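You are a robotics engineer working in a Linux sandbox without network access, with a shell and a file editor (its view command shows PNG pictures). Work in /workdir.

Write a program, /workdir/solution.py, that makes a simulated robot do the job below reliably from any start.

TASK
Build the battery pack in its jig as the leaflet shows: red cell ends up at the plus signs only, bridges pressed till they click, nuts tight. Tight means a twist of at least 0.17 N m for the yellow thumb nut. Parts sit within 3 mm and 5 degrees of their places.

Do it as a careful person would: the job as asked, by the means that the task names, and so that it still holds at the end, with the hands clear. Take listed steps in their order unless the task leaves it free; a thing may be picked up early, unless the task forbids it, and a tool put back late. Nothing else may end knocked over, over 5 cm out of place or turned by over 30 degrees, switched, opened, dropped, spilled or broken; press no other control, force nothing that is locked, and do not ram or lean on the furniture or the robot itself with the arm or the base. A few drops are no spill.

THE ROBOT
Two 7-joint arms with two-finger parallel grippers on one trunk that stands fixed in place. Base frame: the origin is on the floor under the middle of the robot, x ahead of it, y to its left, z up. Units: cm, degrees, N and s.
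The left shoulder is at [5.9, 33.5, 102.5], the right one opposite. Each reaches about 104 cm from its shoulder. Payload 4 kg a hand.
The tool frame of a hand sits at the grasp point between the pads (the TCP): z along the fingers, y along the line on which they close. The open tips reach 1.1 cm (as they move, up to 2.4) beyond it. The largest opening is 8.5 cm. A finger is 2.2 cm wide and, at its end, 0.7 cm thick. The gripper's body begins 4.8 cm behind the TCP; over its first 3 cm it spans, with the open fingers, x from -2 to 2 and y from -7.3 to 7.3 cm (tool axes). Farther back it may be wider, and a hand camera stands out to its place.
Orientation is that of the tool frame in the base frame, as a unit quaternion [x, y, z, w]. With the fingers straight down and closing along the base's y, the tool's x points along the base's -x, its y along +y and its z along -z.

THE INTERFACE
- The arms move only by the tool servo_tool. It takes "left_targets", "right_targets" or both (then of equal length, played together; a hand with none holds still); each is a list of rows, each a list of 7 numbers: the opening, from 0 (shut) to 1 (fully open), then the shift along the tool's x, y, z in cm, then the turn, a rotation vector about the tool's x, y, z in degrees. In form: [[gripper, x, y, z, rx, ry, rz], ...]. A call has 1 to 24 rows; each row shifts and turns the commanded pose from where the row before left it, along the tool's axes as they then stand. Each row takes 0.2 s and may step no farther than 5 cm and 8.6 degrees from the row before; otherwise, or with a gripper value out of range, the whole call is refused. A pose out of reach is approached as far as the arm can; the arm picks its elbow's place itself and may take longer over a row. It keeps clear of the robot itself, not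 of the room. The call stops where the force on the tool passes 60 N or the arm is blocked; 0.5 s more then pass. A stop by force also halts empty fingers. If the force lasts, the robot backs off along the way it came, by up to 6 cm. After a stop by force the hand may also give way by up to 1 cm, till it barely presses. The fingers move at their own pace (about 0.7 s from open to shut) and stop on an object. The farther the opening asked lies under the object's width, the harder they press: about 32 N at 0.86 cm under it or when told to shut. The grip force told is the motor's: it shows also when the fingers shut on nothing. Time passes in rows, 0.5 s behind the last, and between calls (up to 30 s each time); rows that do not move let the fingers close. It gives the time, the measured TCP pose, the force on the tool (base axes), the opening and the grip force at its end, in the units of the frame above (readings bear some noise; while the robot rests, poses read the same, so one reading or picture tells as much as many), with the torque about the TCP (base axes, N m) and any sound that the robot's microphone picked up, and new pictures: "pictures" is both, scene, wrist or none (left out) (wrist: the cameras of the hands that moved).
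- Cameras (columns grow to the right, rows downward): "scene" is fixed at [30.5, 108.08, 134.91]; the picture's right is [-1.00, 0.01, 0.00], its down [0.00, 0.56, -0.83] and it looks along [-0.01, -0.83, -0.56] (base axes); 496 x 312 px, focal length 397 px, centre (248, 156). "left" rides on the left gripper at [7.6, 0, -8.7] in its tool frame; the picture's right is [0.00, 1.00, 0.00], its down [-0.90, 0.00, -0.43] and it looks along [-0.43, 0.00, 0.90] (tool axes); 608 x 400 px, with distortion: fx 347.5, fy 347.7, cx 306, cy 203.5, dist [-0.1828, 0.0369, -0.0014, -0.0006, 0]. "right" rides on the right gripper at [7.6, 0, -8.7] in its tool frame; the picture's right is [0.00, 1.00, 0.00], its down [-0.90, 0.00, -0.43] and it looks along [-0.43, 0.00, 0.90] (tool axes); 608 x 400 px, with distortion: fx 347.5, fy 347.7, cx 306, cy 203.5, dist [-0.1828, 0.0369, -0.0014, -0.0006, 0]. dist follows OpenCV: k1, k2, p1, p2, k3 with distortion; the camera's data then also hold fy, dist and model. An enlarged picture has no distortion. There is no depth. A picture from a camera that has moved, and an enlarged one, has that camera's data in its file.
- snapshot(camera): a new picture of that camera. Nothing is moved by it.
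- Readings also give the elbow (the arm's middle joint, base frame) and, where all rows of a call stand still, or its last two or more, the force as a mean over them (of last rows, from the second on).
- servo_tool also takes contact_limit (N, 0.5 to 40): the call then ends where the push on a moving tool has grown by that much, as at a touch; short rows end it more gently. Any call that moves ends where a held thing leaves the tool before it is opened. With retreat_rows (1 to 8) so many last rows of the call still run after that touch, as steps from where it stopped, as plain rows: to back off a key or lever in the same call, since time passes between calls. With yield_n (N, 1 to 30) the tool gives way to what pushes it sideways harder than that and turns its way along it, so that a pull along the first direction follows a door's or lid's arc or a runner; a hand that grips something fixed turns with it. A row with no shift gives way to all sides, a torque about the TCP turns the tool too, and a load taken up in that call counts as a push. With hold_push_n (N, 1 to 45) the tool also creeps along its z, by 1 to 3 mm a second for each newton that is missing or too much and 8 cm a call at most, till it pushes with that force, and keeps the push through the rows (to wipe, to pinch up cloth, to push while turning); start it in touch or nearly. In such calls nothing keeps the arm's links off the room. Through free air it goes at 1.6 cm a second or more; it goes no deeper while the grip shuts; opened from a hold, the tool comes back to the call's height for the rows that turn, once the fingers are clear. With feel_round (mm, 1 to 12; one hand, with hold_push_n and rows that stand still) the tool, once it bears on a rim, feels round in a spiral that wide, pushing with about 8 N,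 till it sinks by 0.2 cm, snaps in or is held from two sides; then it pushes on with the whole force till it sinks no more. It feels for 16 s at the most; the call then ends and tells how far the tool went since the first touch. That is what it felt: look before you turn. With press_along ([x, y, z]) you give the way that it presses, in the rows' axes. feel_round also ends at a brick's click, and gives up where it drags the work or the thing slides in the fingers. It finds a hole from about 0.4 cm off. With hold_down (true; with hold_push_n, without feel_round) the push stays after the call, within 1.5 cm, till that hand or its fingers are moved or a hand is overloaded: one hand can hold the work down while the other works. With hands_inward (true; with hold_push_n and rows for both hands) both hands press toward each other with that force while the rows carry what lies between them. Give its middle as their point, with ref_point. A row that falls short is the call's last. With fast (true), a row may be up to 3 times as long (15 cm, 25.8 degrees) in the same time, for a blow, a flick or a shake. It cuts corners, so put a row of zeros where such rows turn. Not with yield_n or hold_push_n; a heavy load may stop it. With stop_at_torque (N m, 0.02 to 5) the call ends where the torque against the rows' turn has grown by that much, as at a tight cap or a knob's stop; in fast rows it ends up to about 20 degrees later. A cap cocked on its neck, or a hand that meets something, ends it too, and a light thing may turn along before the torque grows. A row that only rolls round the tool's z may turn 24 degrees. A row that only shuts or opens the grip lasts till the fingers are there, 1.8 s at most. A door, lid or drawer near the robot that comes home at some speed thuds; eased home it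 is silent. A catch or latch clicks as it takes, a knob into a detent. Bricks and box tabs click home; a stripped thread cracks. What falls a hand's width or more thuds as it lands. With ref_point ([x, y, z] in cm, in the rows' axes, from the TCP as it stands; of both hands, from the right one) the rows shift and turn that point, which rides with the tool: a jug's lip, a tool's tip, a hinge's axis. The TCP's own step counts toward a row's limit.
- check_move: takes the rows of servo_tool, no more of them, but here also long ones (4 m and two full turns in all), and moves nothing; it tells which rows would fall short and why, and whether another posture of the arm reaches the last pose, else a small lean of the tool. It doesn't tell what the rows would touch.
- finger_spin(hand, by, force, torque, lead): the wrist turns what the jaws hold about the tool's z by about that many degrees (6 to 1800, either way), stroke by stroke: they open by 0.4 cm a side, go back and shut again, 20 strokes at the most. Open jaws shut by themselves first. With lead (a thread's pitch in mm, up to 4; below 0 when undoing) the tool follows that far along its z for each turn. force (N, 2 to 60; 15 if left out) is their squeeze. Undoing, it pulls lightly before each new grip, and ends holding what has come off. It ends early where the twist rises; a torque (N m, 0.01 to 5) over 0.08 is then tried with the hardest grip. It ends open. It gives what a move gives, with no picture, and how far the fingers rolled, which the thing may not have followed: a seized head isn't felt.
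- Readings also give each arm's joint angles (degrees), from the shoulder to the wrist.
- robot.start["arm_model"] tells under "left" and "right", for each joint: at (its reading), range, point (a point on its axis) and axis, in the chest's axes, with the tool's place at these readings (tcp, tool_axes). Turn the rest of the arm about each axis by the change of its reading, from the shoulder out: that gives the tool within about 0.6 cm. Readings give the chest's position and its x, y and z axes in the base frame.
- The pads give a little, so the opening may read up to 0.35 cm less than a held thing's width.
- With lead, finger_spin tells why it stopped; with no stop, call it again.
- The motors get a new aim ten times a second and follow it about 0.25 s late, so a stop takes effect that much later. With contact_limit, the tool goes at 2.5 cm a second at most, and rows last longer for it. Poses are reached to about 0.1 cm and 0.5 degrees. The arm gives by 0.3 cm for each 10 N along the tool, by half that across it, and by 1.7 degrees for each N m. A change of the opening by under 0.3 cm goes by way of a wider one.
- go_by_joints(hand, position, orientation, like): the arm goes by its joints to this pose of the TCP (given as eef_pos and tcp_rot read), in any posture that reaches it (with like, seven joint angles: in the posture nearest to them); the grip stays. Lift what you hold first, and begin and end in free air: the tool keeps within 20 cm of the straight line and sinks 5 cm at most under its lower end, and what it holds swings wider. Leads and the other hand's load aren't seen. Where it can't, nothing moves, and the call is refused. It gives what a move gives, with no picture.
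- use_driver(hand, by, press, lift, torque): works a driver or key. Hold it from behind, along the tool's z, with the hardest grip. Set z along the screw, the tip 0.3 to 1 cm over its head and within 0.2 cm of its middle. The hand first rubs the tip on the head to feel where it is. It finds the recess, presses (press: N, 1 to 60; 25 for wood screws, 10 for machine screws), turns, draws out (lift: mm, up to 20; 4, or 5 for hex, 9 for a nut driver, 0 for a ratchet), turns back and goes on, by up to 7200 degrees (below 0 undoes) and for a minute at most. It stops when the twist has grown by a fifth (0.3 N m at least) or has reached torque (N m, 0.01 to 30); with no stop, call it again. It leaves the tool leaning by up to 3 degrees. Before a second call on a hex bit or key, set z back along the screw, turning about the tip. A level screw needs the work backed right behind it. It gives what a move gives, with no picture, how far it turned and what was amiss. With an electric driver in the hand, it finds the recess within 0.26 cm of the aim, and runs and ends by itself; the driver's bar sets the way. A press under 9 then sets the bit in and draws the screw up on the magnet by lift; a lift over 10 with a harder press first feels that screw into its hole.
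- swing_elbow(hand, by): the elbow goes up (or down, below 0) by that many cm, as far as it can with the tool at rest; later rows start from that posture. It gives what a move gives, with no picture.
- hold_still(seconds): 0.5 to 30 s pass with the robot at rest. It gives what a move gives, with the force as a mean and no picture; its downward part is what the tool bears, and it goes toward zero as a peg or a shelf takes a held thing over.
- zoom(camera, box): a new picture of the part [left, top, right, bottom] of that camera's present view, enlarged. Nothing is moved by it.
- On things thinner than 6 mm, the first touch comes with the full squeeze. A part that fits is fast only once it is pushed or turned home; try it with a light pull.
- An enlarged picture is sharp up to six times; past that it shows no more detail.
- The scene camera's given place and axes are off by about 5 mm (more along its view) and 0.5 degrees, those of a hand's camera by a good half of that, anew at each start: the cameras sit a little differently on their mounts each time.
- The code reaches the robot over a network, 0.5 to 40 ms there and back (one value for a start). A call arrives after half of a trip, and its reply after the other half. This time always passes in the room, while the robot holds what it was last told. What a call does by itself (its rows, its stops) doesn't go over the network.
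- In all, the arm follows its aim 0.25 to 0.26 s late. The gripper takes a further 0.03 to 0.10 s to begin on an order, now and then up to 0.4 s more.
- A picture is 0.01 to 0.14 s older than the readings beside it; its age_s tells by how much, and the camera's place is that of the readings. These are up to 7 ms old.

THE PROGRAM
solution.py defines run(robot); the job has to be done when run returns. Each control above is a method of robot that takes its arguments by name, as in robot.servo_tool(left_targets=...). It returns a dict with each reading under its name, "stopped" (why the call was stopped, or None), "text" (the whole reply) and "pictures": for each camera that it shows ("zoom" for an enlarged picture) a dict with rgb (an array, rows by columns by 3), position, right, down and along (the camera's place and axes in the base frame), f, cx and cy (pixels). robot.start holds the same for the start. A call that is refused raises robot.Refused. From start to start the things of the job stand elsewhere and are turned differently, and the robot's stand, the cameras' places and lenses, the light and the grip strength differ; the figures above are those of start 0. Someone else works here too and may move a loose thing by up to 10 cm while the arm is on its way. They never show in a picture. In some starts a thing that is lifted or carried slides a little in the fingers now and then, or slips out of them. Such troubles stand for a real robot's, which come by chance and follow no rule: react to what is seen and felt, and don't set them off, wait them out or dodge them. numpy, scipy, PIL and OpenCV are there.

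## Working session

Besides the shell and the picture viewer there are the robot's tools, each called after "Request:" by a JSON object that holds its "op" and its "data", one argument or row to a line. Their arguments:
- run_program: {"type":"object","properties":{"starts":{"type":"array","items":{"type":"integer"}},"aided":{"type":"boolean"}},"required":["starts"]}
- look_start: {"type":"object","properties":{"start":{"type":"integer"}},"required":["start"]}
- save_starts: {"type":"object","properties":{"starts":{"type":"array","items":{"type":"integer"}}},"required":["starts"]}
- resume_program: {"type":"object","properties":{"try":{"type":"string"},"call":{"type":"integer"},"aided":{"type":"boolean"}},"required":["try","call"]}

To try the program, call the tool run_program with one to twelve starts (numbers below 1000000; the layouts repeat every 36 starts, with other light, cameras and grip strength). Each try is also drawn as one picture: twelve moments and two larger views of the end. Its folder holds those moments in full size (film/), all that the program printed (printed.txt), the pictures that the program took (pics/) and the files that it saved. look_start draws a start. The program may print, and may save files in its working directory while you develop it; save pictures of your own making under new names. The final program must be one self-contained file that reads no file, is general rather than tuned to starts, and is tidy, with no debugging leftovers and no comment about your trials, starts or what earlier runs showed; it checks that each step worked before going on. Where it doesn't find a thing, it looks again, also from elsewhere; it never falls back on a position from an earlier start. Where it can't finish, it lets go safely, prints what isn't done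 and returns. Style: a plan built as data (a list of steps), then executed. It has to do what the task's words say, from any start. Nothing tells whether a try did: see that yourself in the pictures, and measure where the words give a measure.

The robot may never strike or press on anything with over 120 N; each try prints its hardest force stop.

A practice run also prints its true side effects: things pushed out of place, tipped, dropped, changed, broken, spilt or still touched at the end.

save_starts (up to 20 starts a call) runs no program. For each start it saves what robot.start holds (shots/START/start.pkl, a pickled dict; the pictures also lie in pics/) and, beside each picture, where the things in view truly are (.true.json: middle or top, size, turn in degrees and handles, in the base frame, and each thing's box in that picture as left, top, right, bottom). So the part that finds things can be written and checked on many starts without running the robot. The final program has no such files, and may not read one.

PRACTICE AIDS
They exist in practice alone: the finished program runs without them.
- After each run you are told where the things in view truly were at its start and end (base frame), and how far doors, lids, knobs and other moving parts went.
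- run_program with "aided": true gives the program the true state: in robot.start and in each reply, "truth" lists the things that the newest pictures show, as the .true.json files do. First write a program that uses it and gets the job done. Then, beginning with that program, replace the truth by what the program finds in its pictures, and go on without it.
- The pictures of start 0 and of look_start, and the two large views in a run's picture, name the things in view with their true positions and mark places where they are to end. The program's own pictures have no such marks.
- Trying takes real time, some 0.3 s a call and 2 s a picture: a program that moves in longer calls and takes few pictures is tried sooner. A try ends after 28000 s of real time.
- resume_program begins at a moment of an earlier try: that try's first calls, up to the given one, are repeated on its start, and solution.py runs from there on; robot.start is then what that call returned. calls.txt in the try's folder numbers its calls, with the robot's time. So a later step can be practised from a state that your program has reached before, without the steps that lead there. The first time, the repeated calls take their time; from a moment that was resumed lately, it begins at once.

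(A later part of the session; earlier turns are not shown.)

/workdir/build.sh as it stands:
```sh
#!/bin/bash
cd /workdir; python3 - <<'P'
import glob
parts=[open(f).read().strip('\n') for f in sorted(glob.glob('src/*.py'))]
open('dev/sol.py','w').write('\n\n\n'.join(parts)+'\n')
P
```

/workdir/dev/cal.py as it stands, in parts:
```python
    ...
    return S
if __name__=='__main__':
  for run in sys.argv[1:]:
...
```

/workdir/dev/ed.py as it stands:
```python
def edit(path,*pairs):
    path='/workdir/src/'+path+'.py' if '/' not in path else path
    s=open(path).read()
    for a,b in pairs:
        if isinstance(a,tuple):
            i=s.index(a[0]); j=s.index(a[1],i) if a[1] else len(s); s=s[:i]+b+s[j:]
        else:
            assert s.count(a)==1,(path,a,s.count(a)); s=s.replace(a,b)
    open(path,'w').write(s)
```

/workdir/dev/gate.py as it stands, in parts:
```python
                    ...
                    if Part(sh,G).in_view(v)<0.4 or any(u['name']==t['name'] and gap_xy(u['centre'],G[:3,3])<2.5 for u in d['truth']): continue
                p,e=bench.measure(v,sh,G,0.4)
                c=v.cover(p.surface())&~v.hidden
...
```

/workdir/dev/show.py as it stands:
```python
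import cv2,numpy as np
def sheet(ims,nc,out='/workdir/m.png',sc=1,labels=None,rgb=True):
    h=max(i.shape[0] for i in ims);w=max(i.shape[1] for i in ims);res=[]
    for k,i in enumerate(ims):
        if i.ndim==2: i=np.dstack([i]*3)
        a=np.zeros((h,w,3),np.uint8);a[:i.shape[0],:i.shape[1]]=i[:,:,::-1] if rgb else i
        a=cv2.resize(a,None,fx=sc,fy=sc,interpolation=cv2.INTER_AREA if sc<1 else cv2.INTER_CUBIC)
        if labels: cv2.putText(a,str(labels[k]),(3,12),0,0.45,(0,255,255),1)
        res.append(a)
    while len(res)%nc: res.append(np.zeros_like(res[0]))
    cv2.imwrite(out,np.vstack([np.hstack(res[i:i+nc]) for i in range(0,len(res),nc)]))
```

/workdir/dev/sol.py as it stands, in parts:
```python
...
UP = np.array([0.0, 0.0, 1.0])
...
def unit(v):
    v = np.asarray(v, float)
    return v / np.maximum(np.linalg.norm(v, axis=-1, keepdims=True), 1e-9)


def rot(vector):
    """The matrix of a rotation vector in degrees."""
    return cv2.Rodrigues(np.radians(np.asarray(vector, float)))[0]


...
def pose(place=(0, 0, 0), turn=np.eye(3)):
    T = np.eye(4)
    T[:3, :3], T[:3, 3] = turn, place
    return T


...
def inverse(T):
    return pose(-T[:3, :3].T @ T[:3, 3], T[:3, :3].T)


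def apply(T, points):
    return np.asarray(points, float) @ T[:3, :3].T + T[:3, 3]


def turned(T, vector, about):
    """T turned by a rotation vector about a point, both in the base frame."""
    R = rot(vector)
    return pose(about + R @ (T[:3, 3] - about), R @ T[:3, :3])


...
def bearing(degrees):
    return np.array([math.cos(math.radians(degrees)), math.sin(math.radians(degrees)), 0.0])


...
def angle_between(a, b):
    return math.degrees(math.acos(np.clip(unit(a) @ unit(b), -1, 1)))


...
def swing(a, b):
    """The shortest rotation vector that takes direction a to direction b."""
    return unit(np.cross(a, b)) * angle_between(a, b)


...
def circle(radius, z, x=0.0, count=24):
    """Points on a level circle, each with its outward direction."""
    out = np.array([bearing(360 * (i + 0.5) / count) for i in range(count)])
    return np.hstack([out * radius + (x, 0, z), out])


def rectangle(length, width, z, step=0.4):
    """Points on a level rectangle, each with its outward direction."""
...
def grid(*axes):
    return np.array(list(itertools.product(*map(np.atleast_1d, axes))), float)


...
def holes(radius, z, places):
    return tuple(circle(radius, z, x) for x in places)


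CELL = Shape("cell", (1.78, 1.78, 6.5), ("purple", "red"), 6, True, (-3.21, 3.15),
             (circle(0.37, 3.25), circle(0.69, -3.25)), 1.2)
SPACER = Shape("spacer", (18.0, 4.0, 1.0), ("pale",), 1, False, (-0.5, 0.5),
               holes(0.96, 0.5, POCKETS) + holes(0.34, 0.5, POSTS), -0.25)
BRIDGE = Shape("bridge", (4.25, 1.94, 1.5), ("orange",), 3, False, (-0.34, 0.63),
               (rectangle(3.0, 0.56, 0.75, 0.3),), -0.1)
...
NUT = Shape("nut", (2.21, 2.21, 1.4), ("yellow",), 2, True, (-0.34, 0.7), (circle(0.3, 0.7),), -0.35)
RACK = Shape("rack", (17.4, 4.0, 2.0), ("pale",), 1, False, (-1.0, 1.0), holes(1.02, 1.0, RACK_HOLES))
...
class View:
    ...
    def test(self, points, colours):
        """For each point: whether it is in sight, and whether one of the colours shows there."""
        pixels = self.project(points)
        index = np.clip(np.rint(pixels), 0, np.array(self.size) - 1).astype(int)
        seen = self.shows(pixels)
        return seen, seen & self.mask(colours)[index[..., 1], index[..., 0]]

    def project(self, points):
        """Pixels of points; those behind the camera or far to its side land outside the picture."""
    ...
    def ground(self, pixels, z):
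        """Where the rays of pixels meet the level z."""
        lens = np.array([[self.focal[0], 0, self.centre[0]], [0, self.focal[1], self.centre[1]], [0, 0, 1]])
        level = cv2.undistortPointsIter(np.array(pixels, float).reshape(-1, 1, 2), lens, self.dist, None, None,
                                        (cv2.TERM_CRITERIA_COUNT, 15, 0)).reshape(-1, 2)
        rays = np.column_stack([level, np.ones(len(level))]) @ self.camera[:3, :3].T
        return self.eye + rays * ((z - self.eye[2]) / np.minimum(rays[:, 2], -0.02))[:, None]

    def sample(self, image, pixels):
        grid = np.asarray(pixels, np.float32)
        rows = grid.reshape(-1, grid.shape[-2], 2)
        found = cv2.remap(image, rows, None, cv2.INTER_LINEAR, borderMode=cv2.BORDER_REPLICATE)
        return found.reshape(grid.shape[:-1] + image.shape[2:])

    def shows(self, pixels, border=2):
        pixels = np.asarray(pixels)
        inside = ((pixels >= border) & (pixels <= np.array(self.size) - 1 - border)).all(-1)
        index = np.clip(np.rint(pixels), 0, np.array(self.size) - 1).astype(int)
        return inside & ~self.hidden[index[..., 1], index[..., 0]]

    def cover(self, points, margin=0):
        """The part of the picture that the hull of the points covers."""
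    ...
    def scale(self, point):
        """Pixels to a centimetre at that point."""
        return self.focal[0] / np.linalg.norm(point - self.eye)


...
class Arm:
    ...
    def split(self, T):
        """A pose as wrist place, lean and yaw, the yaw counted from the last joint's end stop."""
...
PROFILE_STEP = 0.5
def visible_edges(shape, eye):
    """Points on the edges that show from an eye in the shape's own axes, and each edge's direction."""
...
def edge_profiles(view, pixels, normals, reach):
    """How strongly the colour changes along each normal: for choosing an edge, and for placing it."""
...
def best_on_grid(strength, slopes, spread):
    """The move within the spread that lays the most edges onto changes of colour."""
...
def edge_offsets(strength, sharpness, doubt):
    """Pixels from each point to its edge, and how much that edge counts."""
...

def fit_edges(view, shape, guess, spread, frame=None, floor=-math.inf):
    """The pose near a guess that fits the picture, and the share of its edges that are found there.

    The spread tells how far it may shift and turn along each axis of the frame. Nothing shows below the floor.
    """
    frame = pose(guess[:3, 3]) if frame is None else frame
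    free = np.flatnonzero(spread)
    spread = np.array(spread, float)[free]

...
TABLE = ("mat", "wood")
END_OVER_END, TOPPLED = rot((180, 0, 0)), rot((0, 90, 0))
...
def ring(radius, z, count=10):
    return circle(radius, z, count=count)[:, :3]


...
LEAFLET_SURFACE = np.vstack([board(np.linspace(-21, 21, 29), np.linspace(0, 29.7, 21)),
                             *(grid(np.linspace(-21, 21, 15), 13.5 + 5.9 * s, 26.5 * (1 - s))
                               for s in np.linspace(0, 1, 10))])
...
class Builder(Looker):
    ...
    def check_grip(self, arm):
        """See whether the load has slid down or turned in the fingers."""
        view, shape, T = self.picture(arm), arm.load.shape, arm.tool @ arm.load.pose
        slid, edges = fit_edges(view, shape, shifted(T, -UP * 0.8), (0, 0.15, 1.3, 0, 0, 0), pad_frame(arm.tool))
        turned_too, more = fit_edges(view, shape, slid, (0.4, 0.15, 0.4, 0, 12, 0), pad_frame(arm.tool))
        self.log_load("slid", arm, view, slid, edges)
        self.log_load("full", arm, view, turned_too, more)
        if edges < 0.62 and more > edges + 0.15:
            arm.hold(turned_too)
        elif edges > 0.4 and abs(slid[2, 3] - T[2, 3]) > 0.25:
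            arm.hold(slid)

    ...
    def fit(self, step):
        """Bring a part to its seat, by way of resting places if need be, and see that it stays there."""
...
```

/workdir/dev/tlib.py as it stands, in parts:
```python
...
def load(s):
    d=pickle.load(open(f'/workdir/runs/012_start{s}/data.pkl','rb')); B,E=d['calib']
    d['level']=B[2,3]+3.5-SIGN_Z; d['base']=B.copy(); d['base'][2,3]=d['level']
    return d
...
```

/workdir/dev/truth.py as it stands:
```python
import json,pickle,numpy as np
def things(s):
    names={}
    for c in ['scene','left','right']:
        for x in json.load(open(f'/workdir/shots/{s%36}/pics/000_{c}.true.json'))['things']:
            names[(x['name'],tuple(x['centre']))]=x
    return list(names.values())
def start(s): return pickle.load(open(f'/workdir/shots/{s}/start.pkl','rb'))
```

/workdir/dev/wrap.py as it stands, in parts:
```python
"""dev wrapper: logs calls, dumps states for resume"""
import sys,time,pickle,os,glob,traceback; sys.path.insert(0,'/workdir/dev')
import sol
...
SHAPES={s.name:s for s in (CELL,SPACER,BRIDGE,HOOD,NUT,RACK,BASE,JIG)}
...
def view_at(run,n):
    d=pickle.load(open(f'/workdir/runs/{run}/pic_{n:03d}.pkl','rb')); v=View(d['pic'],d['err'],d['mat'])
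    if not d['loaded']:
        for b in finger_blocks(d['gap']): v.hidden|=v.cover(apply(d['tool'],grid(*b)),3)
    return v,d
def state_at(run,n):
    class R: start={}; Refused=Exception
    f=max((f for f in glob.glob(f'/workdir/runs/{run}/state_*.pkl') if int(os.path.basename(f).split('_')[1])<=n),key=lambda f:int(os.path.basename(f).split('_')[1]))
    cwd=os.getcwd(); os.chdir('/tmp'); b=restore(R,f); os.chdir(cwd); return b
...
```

View /workdir/m.png

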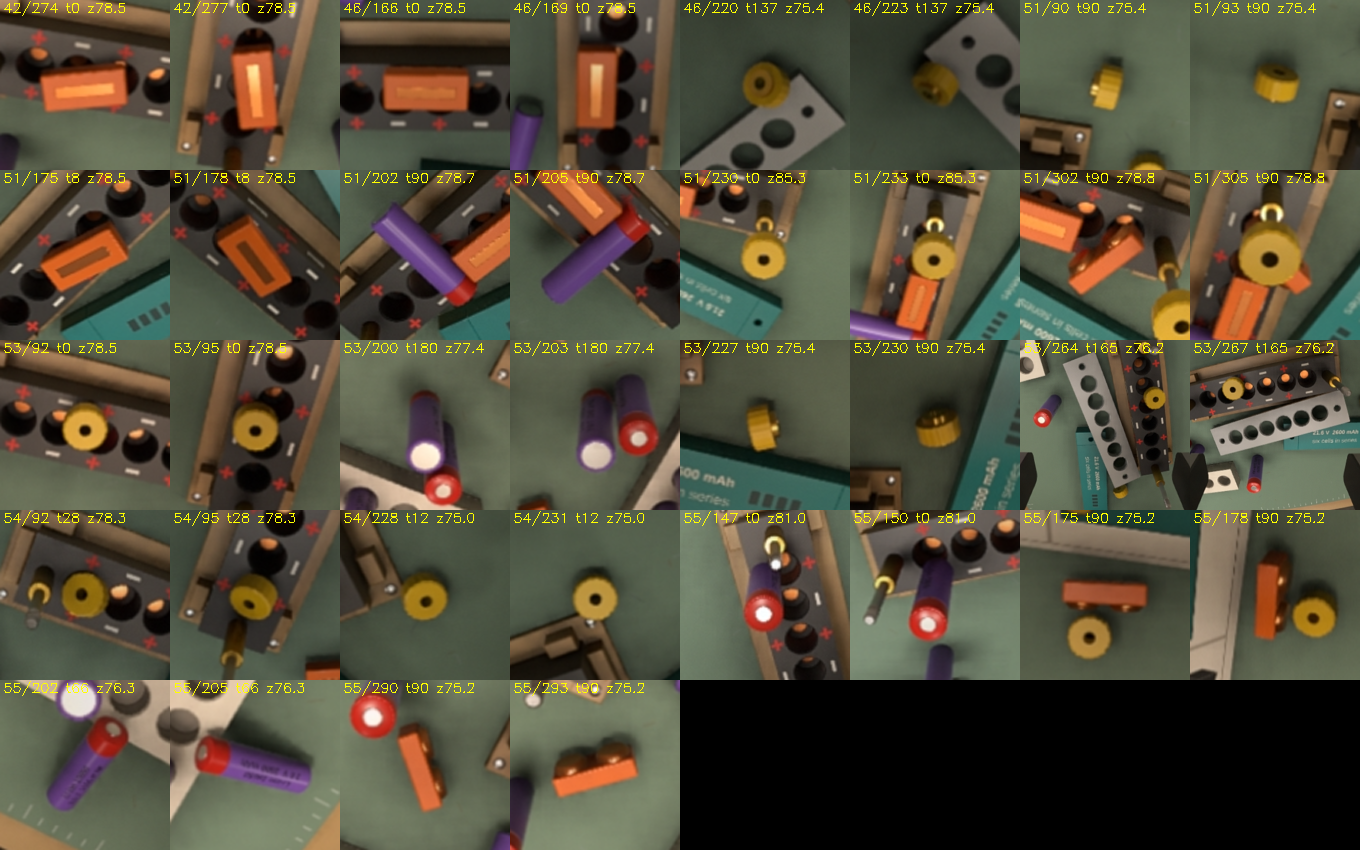

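```bash
cd /workdir
cat > src/43_stray.py <<'E'

# ---------------------------------------------------------------- measuring a thing that lies anyhow

COMPASS = np.array([bearing(angle)[:2] for angle in range(0, 360, 15)])
ANY_TURN = Rotation.random(1500, 0).as_matrix()


class Patch:
    """A patch of a thing's colours in a picture: how far it reaches each way, and how sure that is."""

    def __init__(self, view, pixels):
        self.view, self.middle = view, pixels.mean(0)
        reach = pixels @ COMPASS.T
        beyond = pixels[reach.argmax(0)] + 4 * COMPASS
        self.reach = reach.max(0) + 0.5
        self.cut = ~view.shows(beyond)
        self.bare = view.sample(np.float32(view.mask(TABLE)), beyond) > 0.5

    def misses(self, points):
        """The centimetres by which the outline of the points lies outside the patch; less where it may be covered."""
        out = (self.view.project(points) @ COMPASS.T).max(-2) - self.reach
        return out * np.where(out < 0, 1.0, np.where(self.cut, 0.0, 0.3 + 0.7 * self.bare)) / self.view.scale(
            points.reshape(-1, 3)[0])


def patches(view, shape, level):
    """The patches that are big enough to be a good part of such a thing."""
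    mask = cv2.morphologyEx(np.uint8(view.mask(shape.colours) & ~view.hidden), cv2.MORPH_OPEN, np.ones((3, 3)))
    count, labels = cv2.connectedComponents(cv2.dilate(mask, np.ones((7, 7))))
    for label in range(1, count):
        own = (labels == label) & (mask > 0)
        patch = Patch(view, np.argwhere(own)[:, ::-1])
        area = own.sum() / view.scale(view.ground(patch.middle, level + 1)[0]) ** 2
        if 0.2 < area / (max(shape.size) * sorted(shape.size)[1]) < 4 and (own & view.mask(shape.colours[:1])).any():
            yield patch


def crossing(views, pixels):
    """The point nearest to the rays of these pixels."""
    rays = [unit(view.ground(pixel, 0.0)[0] - view.eye) for view, pixel in zip(views, pixels)]
    across = [np.eye(3) - np.outer(ray, ray) for ray in rays]
    return np.linalg.solve(sum(across), sum(A @ view.eye for A, view in zip(across, views)))


def fit_outlines(shape, seen):
    """Poses of a shape that fit its patches in several pictures, each with its typical miss in cm."""
    def misses(points):
        return np.concatenate([patch.misses(points) for patch in seen], -1)

    def moved(x):
        return pose(middle + x[:3], rot(x[3:] * 100 / max(shape.size)) @ start)

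    middle = crossing([patch.view for patch in seen], [patch.middle for patch in seen])
    rough = np.abs(misses(shape.corners @ ANY_TURN.transpose(0, 2, 1) + middle)).mean(1)
    for start in ANY_TURN[rough.argsort()[:12]]:
        found = least_squares(lambda x: np.append(misses(apply(moved(x), shape.corners)), 0.01 * x), np.zeros(6),
                              loss="soft_l1", f_scale=0.06, max_nfev=30)
        yield moved(found.x), np.abs(found.fun).mean()
E
cat > /tmp/e.py <<'E'
import sys; sys.path.insert(0,'/workdir/dev')
from ed import edit
edit('15_parts',('''    @cached_property
    def surface(self):''','''    @cached_property
    def corners(self):
        """Points whose hull is its outline from any side."""
        length, width, _ = self.size
        body = [circle(width / 2, z)[:, :3] if self.round else grid((-length / 2, length / 2), (-width / 2, width / 2), z)
                for z in self.body]
        return np.vstack([*body, *(mark[::2, :3] for mark in self.marks if not self.body[0] <= mark[0, 2] <= self.body[1])])

    @cached_property
    def surface(self):'''),
("(rectangle(3.0, 0.56, 0.75, 0.3),), -0.1)","(rectangle(3.0, 0.56, 0.75, 0.3), *holes(0.5, -0.75, (-1.15, 1.15))), -0.1)"),
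("(circle(0.3, 0.7),), -0.35)","(circle(0.3, 0.7), circle(0.3, -0.7), circle(0.6, -0.7)), -0.35)"))
E
python3 /tmp/e.py; ./build.sh; cat > dev/straytest.py <<'E'
import sys; sys.path.insert(0,'/workdir/dev')
from wrap import *
from show import sheet
def samples():
    for f in sorted(glob.glob('/workdir/runs/020_*/drop_*.pkl')):
        name,t,ns,place=pickle.load(open(f,'rb')); run=f.split('/')[3]
        if not ns: continue
        sh=SHAPES[name]; c=np.array(t['centre']); b=state_at(run,ns[-1]); vs=[]
        for n in ns:
            v,d=view_at(run,n)
            if b.bench.leaflet is not None: v.hidden|=v.cover(apply(b.bench.leaflet,LEAFLET_SURFACE))
            for p in b.bench.loose:
                if (p.shape is sh or (sh is SPACER and p.shape is RACK)) and np.linalg.norm(p.place-c)>1: v.hidden|=v.cover(p.surface(),2)
            vs.append(v)
        yield run,ns,sh,t,c,b,vs
def crop(v,sh,T,c,size=170):
    R=int(v.scale(c)*(11 if sh.size[0]>9 else 4.5 if sh is CELL else 3)); m=v.project(c)
    im=cv2.resize(cv2.getRectSubPix(v.rgb,(2*R,2*R),tuple(m)),(size,size),interpolation=cv2.INTER_CUBIC)
    if T is not None:
        for q in v.project(apply(T,visible_edges(sh,apply(inverse(T),v.eye))[0])): cv2.circle(im,tuple(np.rint((q-m+R)*size/2/R-0.5).astype(int)),0,(0,255,255),-1)
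    return im
if __name__=='__main__':
    ims=[];lab=[]
    for run,ns,sh,t,c,b,vs in samples():
        t0=time.time()
        seen=[min(ps,key=lambda p:np.linalg.norm(p.middle-v.project(c))) for v in vs for ps in [[p for p in patches(v,sh,74.2) if np.linalg.norm(p.middle-v.project(c))/v.scale(c)<4]] if ps]
        if len(seen)<2: print(run[9:],ns[0],sh.name,'only',len(seen)); continue
        T,miss=min(fit_outlines(sh,seen),key=lambda r:r[1])
        tilt=angle_between(T[:3,2],UP); err=np.linalg.norm(T[:3,3]-c); dt=min(abs(tilt-t['tilt']),abs(180-tilt-t['tilt']))
        if err>0.2 or dt>8 or miss>0.08: print(run[9:],ns[0],sh.name,len(seen),'err',T[:3,3]-c,'tilt %.0f/%d miss %.3f  %.1fs'%(tilt,t['tilt'],miss,time.time()-t0))
        if sh in(BRIDGE,NUT) and t['tilt']>20:
            for v in vs: ims.append(crop(v,sh,T,c,200)); lab.append(f'{run[9:]}/{ns[0]}')
    sheet(ims,6,labels=lab)
E
python3 dev/straytest.py
```

```text
42 64 bridge 3 err [-0.07 -0.1   0.38] tilt 150/0 miss 0.063  0.3s
42 91 nut 3 err [-0.   -0.05  0.34] tilt 174/0 miss 0.019  0.2s
42 172 bridge 3 err [-0.03  0.05  0.11] tilt 27/0 miss 0.057  0.3s
42 274 bridge 3 err [-0.03 -0.02  0.47] tilt 167/0 miss 0.156  0.3s
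42 329 cell 3 err [-0.05  0.04 -0.03] tilt 96/90 miss 0.109  0.3s
46 67 bridge 3 err [-0.15 -0.02  0.58] tilt 154/0 miss 0.061  0.3s
46 139 cell 3 err [-0.08 -0.03  0.23] tilt 90/90 miss 0.049  0.3s
46 166 bridge 3 err [-0.07 -0.05  0.57] tilt 174/0 miss 0.102  0.3s
46 247 spacer 3 err [-0.11  0.01  0.19] tilt 177/0 miss 0.099  0.2s
46 274 bridge 3 err [-0.08  0.09  0.47] tilt 157/0 miss 0.049  0.2s
46 329 cell 3 err [ 1.5  -0.8   1.32] tilt 92/90 miss 0.618  0.3s
51 62 bridge 3 err [-0.05 -0.04  0.43] tilt 174/0 miss 0.063  0.3s
51 175 bridge 3 err [ 0.08 -0.01  0.41] tilt 179/8 miss 0.053  0.3s
51 230 nut 3 err [ 0.05  0.07 -0.17] tilt 3/0 miss 0.353  0.3s
51 302 bridge 3 err [0.08 1.48 0.65] tilt 142/90 miss 0.947  0.3s
51 357 cell 3 err [0.01 0.01 0.12] tilt 87/90 miss 0.080  0.3s
53 65 bridge 3 err [-0.04  0.01  0.45] tilt 168/0 miss 0.064  0.3s
53 92 nut 3 err [ 0.03 -0.03  0.21] tilt 13/0 miss 0.087  0.3s
53 173 bridge 3 err [-0.02  0.05  0.44] tilt 164/0 miss 0.062  0.3s
53 200 cell 3 err [-0.16  0.15 -0.2 ] tilt 177/180 miss 0.080  0.3s
53 227 nut 3 err [0.08 0.33 0.1 ] tilt 88/90 miss 0.040  0.3s
53 264 spacer 2 err [-0.22 -0.07 -0.18] tilt 166/165 miss 0.130  0.2s
53 292 bridge 3 err [ 0.06 -0.    0.43] tilt 163/0 miss 0.063  0.3s
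54 65 bridge 3 err [-0.03 -0.11  0.57] tilt 160/0 miss 0.047  0.3s
54 92 nut 3 err [ 0.29 -0.04  0.51] tilt 27/28 miss 0.396  0.4s
54 173 bridge 3 err [-0.03  0.11  0.53] tilt 147/0 miss 0.063  0.3s
54 200 cell 3 err [-0.09 -0.04  0.07] tilt 90/90 miss 0.089  0.3s
54 228 nut 3 err [-0.02  0.05  0.36] tilt 175/12 miss 0.045  0.3s
54 255 spacer 3 err [-0.04  0.04 -0.03] tilt 179/0 miss 0.096  0.3s
54 283 bridge 3 err [ 0.05 -0.09  0.32] tilt 27/0 miss 0.058  0.3s
54 343 cell 3 err [ 0.05 -0.05  0.24] tilt 93/90 miss 0.051  0.3s
55 65 bridge 3 err [-0.1  -0.04  0.45] tilt 165/0 miss 0.038  0.3s
55 93 nut 3 err [ 0.01 -0.02  0.31] tilt 170/0 miss 0.020  0.3s
55 147 cell 3 err [-0.    0.09 -0.04] tilt 179/0 miss 0.119  0.3s
55 202 cell 3 err [-0.06  0.05  0.18] tilt 115/66 miss 0.017  0.3s
55 263 spacer 3 err [0.03 0.07 0.22] tilt 180/0 miss 0.059  0.2s
55 290 bridge 3 err [0.03 0.26 0.11] tilt 87/90 miss 0.079  0.3s
```

View /workdir/m.png

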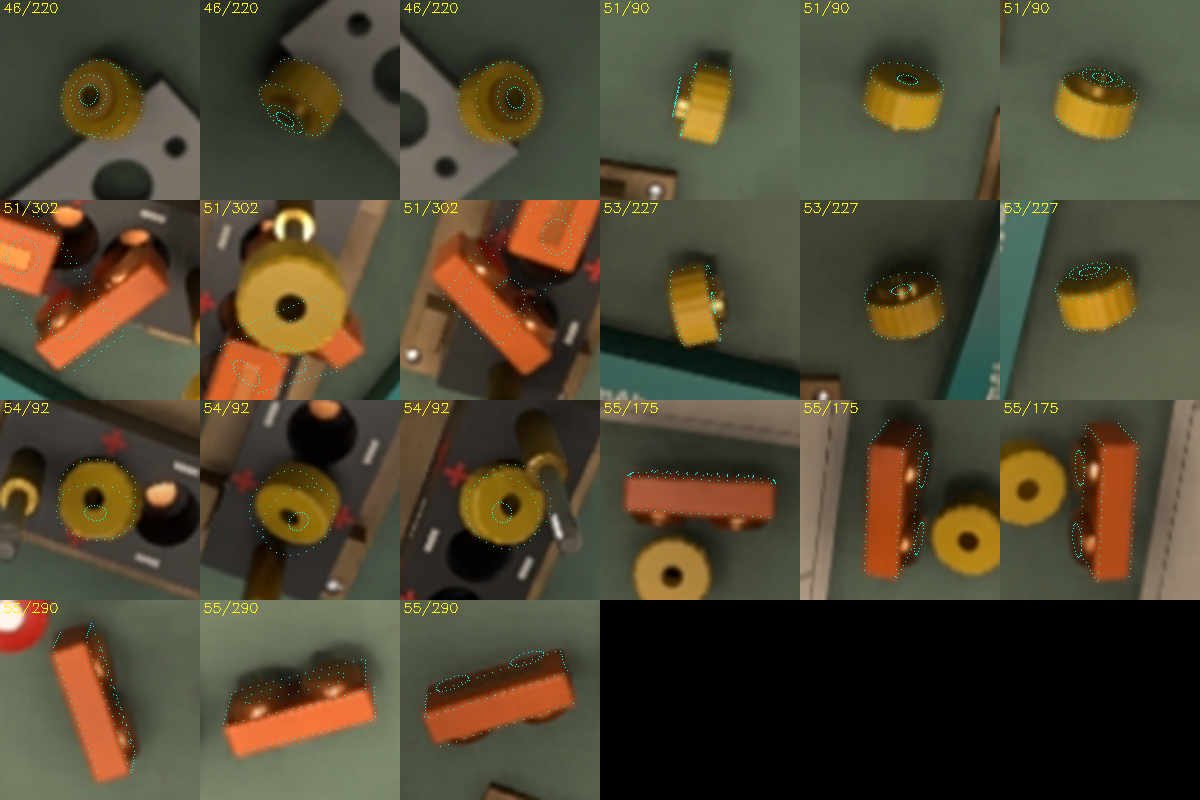

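```bash
cd /workdir; cat > /tmp/e.py <<'E'
import sys; sys.path.insert(0,'/workdir/dev')
from ed import edit
edit('40_fit',(("def fit_edges(",None),'''def edges_in(view, shape, T, nudged, floor):
    """The pixels and normals of the edges that show at a pose, and how far they move toward each nudged pose."""
    points, directions = visible_edges(shape, apply(inverse(T), view.eye))
    shown = view.shows(view.project(apply(T, points))) & (apply(T, points)[:, 2] > floor)
    points, directions = points[shown], directions[shown]
    pixels = view.project(apply(T, points))
    normals = unit(view.project(apply(T, points + 0.01 * directions)) - pixels)[:, ::-1] * (1, -1)
    return pixels, normals, np.array([((view.project(apply(N, points)) - pixels) * normals).sum(1) for N in nudged]).T


def fit_edges(views, shape, guess, spread, frame=None, floor=-math.inf):
    """The pose near a guess that fits the pictures, and the share of its edges that are found there.

    The spread tells how far it may shift and turn along each axis of the frame. Nothing shows below the floor.
    """
    frame = pose(guess[:3, 3]) if frame is None else frame
    free = np.flatnonzero(spread)
    spread = np.array(spread, float)[free]

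    def moved(x):
        full = np.zeros(6)
        full[free] = x
        return frame @ pose(full[:3], rot(full[3:])) @ inverse(frame) @ guess

    def profiles(reach):
        found = [edge_profiles(view, *edges[:2], reach) for view, edges in zip(views, shown) if len(edges[0])]
        return [np.vstack(kind) for kind in zip(*found)]

    x = np.zeros(len(free))
    for doubt in (None if len(free) < 5 else 4.0, 3.0, 2.0, 1.5, 1.2):
        shown = [edges_in(view, shape, moved(x), [moved(x + step) for step in 0.01 * np.eye(len(x))], floor)
                 for view in views]
        slopes = np.vstack([edges[2] for edges in shown]) / 0.01
        if len(slopes) < 12:
            return guess, 0.0
        if doubt is None:
            reach = math.ceil(min((np.abs(slopes) @ spread).max(), 80) / PROFILE_STEP)
            x = best_on_grid(profiles(reach)[0], slopes, spread)
            continue
        offsets, trust = edge_offsets(*profiles(round(5 * doubt)), doubt)
        step, prior = np.zeros(len(x)), np.diag(4 / spread ** 2)
        for _ in range(4):
            weights = trust / (1 + ((offsets - slopes @ step) / (0.45 * doubt)) ** 2)
            step = np.linalg.solve(slopes.T * weights @ slopes + prior, slopes.T * weights @ offsets - prior @ x)
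        x = x + step
    near = max(1.2, 0.06 * views[0].scale(guess[:3, 3]))
    return moved(x), float(np.mean(trust * (np.abs(offsets - slopes @ step) < near)))
'''))
edit('50_bench',("fit_edges(view, shape, guess,","fit_edges([view], shape, guess,"))
edit('80_building',("fit_edges(view, shape, shifted","fit_edges([view], shape, shifted"),("fit_edges(view, shape, slid","fit_edges([view], shape, slid"))
edit('43_stray',("cv2.dilate(mask, np.ones((7, 7)))","cv2.dilate(mask, np.ones((3, 3)))"),
(("def fit_outlines(",None),'''def squared(T):
    """T, turned by the least that makes one of its axes stand plumb."""
    axis = T[:3, np.abs(T[2, :3]).argmax()]
    return turned(T, swing(axis * np.sign(axis[2]), UP), T[:3, 3])


def fit_anyhow(shape, seen):
    """The pose that fits a thing's patches in several pictures, first by outline, then by edges, and its merit."""
    def misses(points):
        return np.concatenate([patch.misses(points) for patch in seen], -1)

    def moved(x):
        return pose(middle + x[:3], rot(x[3:] * 100 / max(shape.size)) @ start)

    def merit(T, edges):
        red = [patch.view.test(apply(T, ring(0.6, 3.0)), ("red",))[1].mean() for patch in seen if shape is CELL]
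        return edges - np.minimum(np.abs(misses(apply(T, shape.corners))), 0.3).mean() + 0.3 * (np.mean(red or 1) - 1)

    views, guesses = [patch.view for patch in seen], []
    middle = crossing(views, [patch.middle for patch in seen])
    rough = np.abs(misses(shape.corners @ ANY_TURN.transpose(0, 2, 1) + middle)).mean(1)
    over = pose(UP * sum(shape.body), END_OVER_END)
    for start in ANY_TURN[rough.argsort()[:12]]:
        T = moved(least_squares(lambda x: np.append(misses(apply(moved(x), shape.corners)), 0.01 * x), np.zeros(6),
                                loss="soft_l1", f_scale=0.06, max_nfev=30).x)
        for guess in (T, T @ over, squared(T), squared(T @ over)):
            if all(np.abs((old @ spin - guess)[:3]).max() > 0.15 for old in guesses for spin in shape.spins):
                guesses.append(guess)
    fits = [fit_edges(views, shape, guess, (0.5, 0.5, 0.5, 20, 20, 20)) for guess in guesses]
    return max(((T, merit(T, edges)) for T, edges in fits), key=lambda fit: fit[1])
'''))
edit('/workdir/dev/straytest.py',("T,miss=min(fit_outlines(sh,seen),key=lambda r:r[1])","T,miss=fit_anyhow(sh,seen)"),
("dt=min(abs(tilt-t['tilt']),abs(180-tilt-t['tilt']))","dt=min(abs(tilt-t['tilt']),abs(180-tilt-t['tilt']) if sh is SPACER else 999)"),
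("err>0.2 or dt>8 or miss>0.08","err>0.2 or dt>6 or miss<0.6"))
E
python3 /tmp/e.py; sed -i 's/p,e=bench.measure/p,e=bench.measure/' dev/gate.py; ./build.sh; python3 dev/straytest.py
```

```text
46 67 bridge 3 err [-0.08 -0.05  0.21] tilt 1/0 miss 0.731  0.4s
46 112 hood 3 err [0.03 0.03 0.14] tilt 180/0 miss 0.937  0.3s
46 329 cell 3 err [ 1.42 -0.83  1.34] tilt 92/90 miss 0.143  0.5s
51 302 bridge 3 err [-0.07  1.44 -0.02] tilt 13/90 miss 0.137  0.7s
53 200 cell 3 err [-0.08  0.03  0.1 ] tilt 180/180 miss 0.577  0.4s
53 337 cell 3 err [-0.03  0.1   0.08] tilt 92/90 miss 0.412  0.4s
54 119 hood 3 err [ 0.05 -0.03  0.11] tilt 180/0 miss 0.939  0.3s
55 175 bridge 3 err [-0.08 -0.01  0.22] tilt 94/90 miss 0.617  0.4s
55 290 bridge 3 err [0.06 0.07 0.08] tilt 91/90 miss 0.599  0.4s
```

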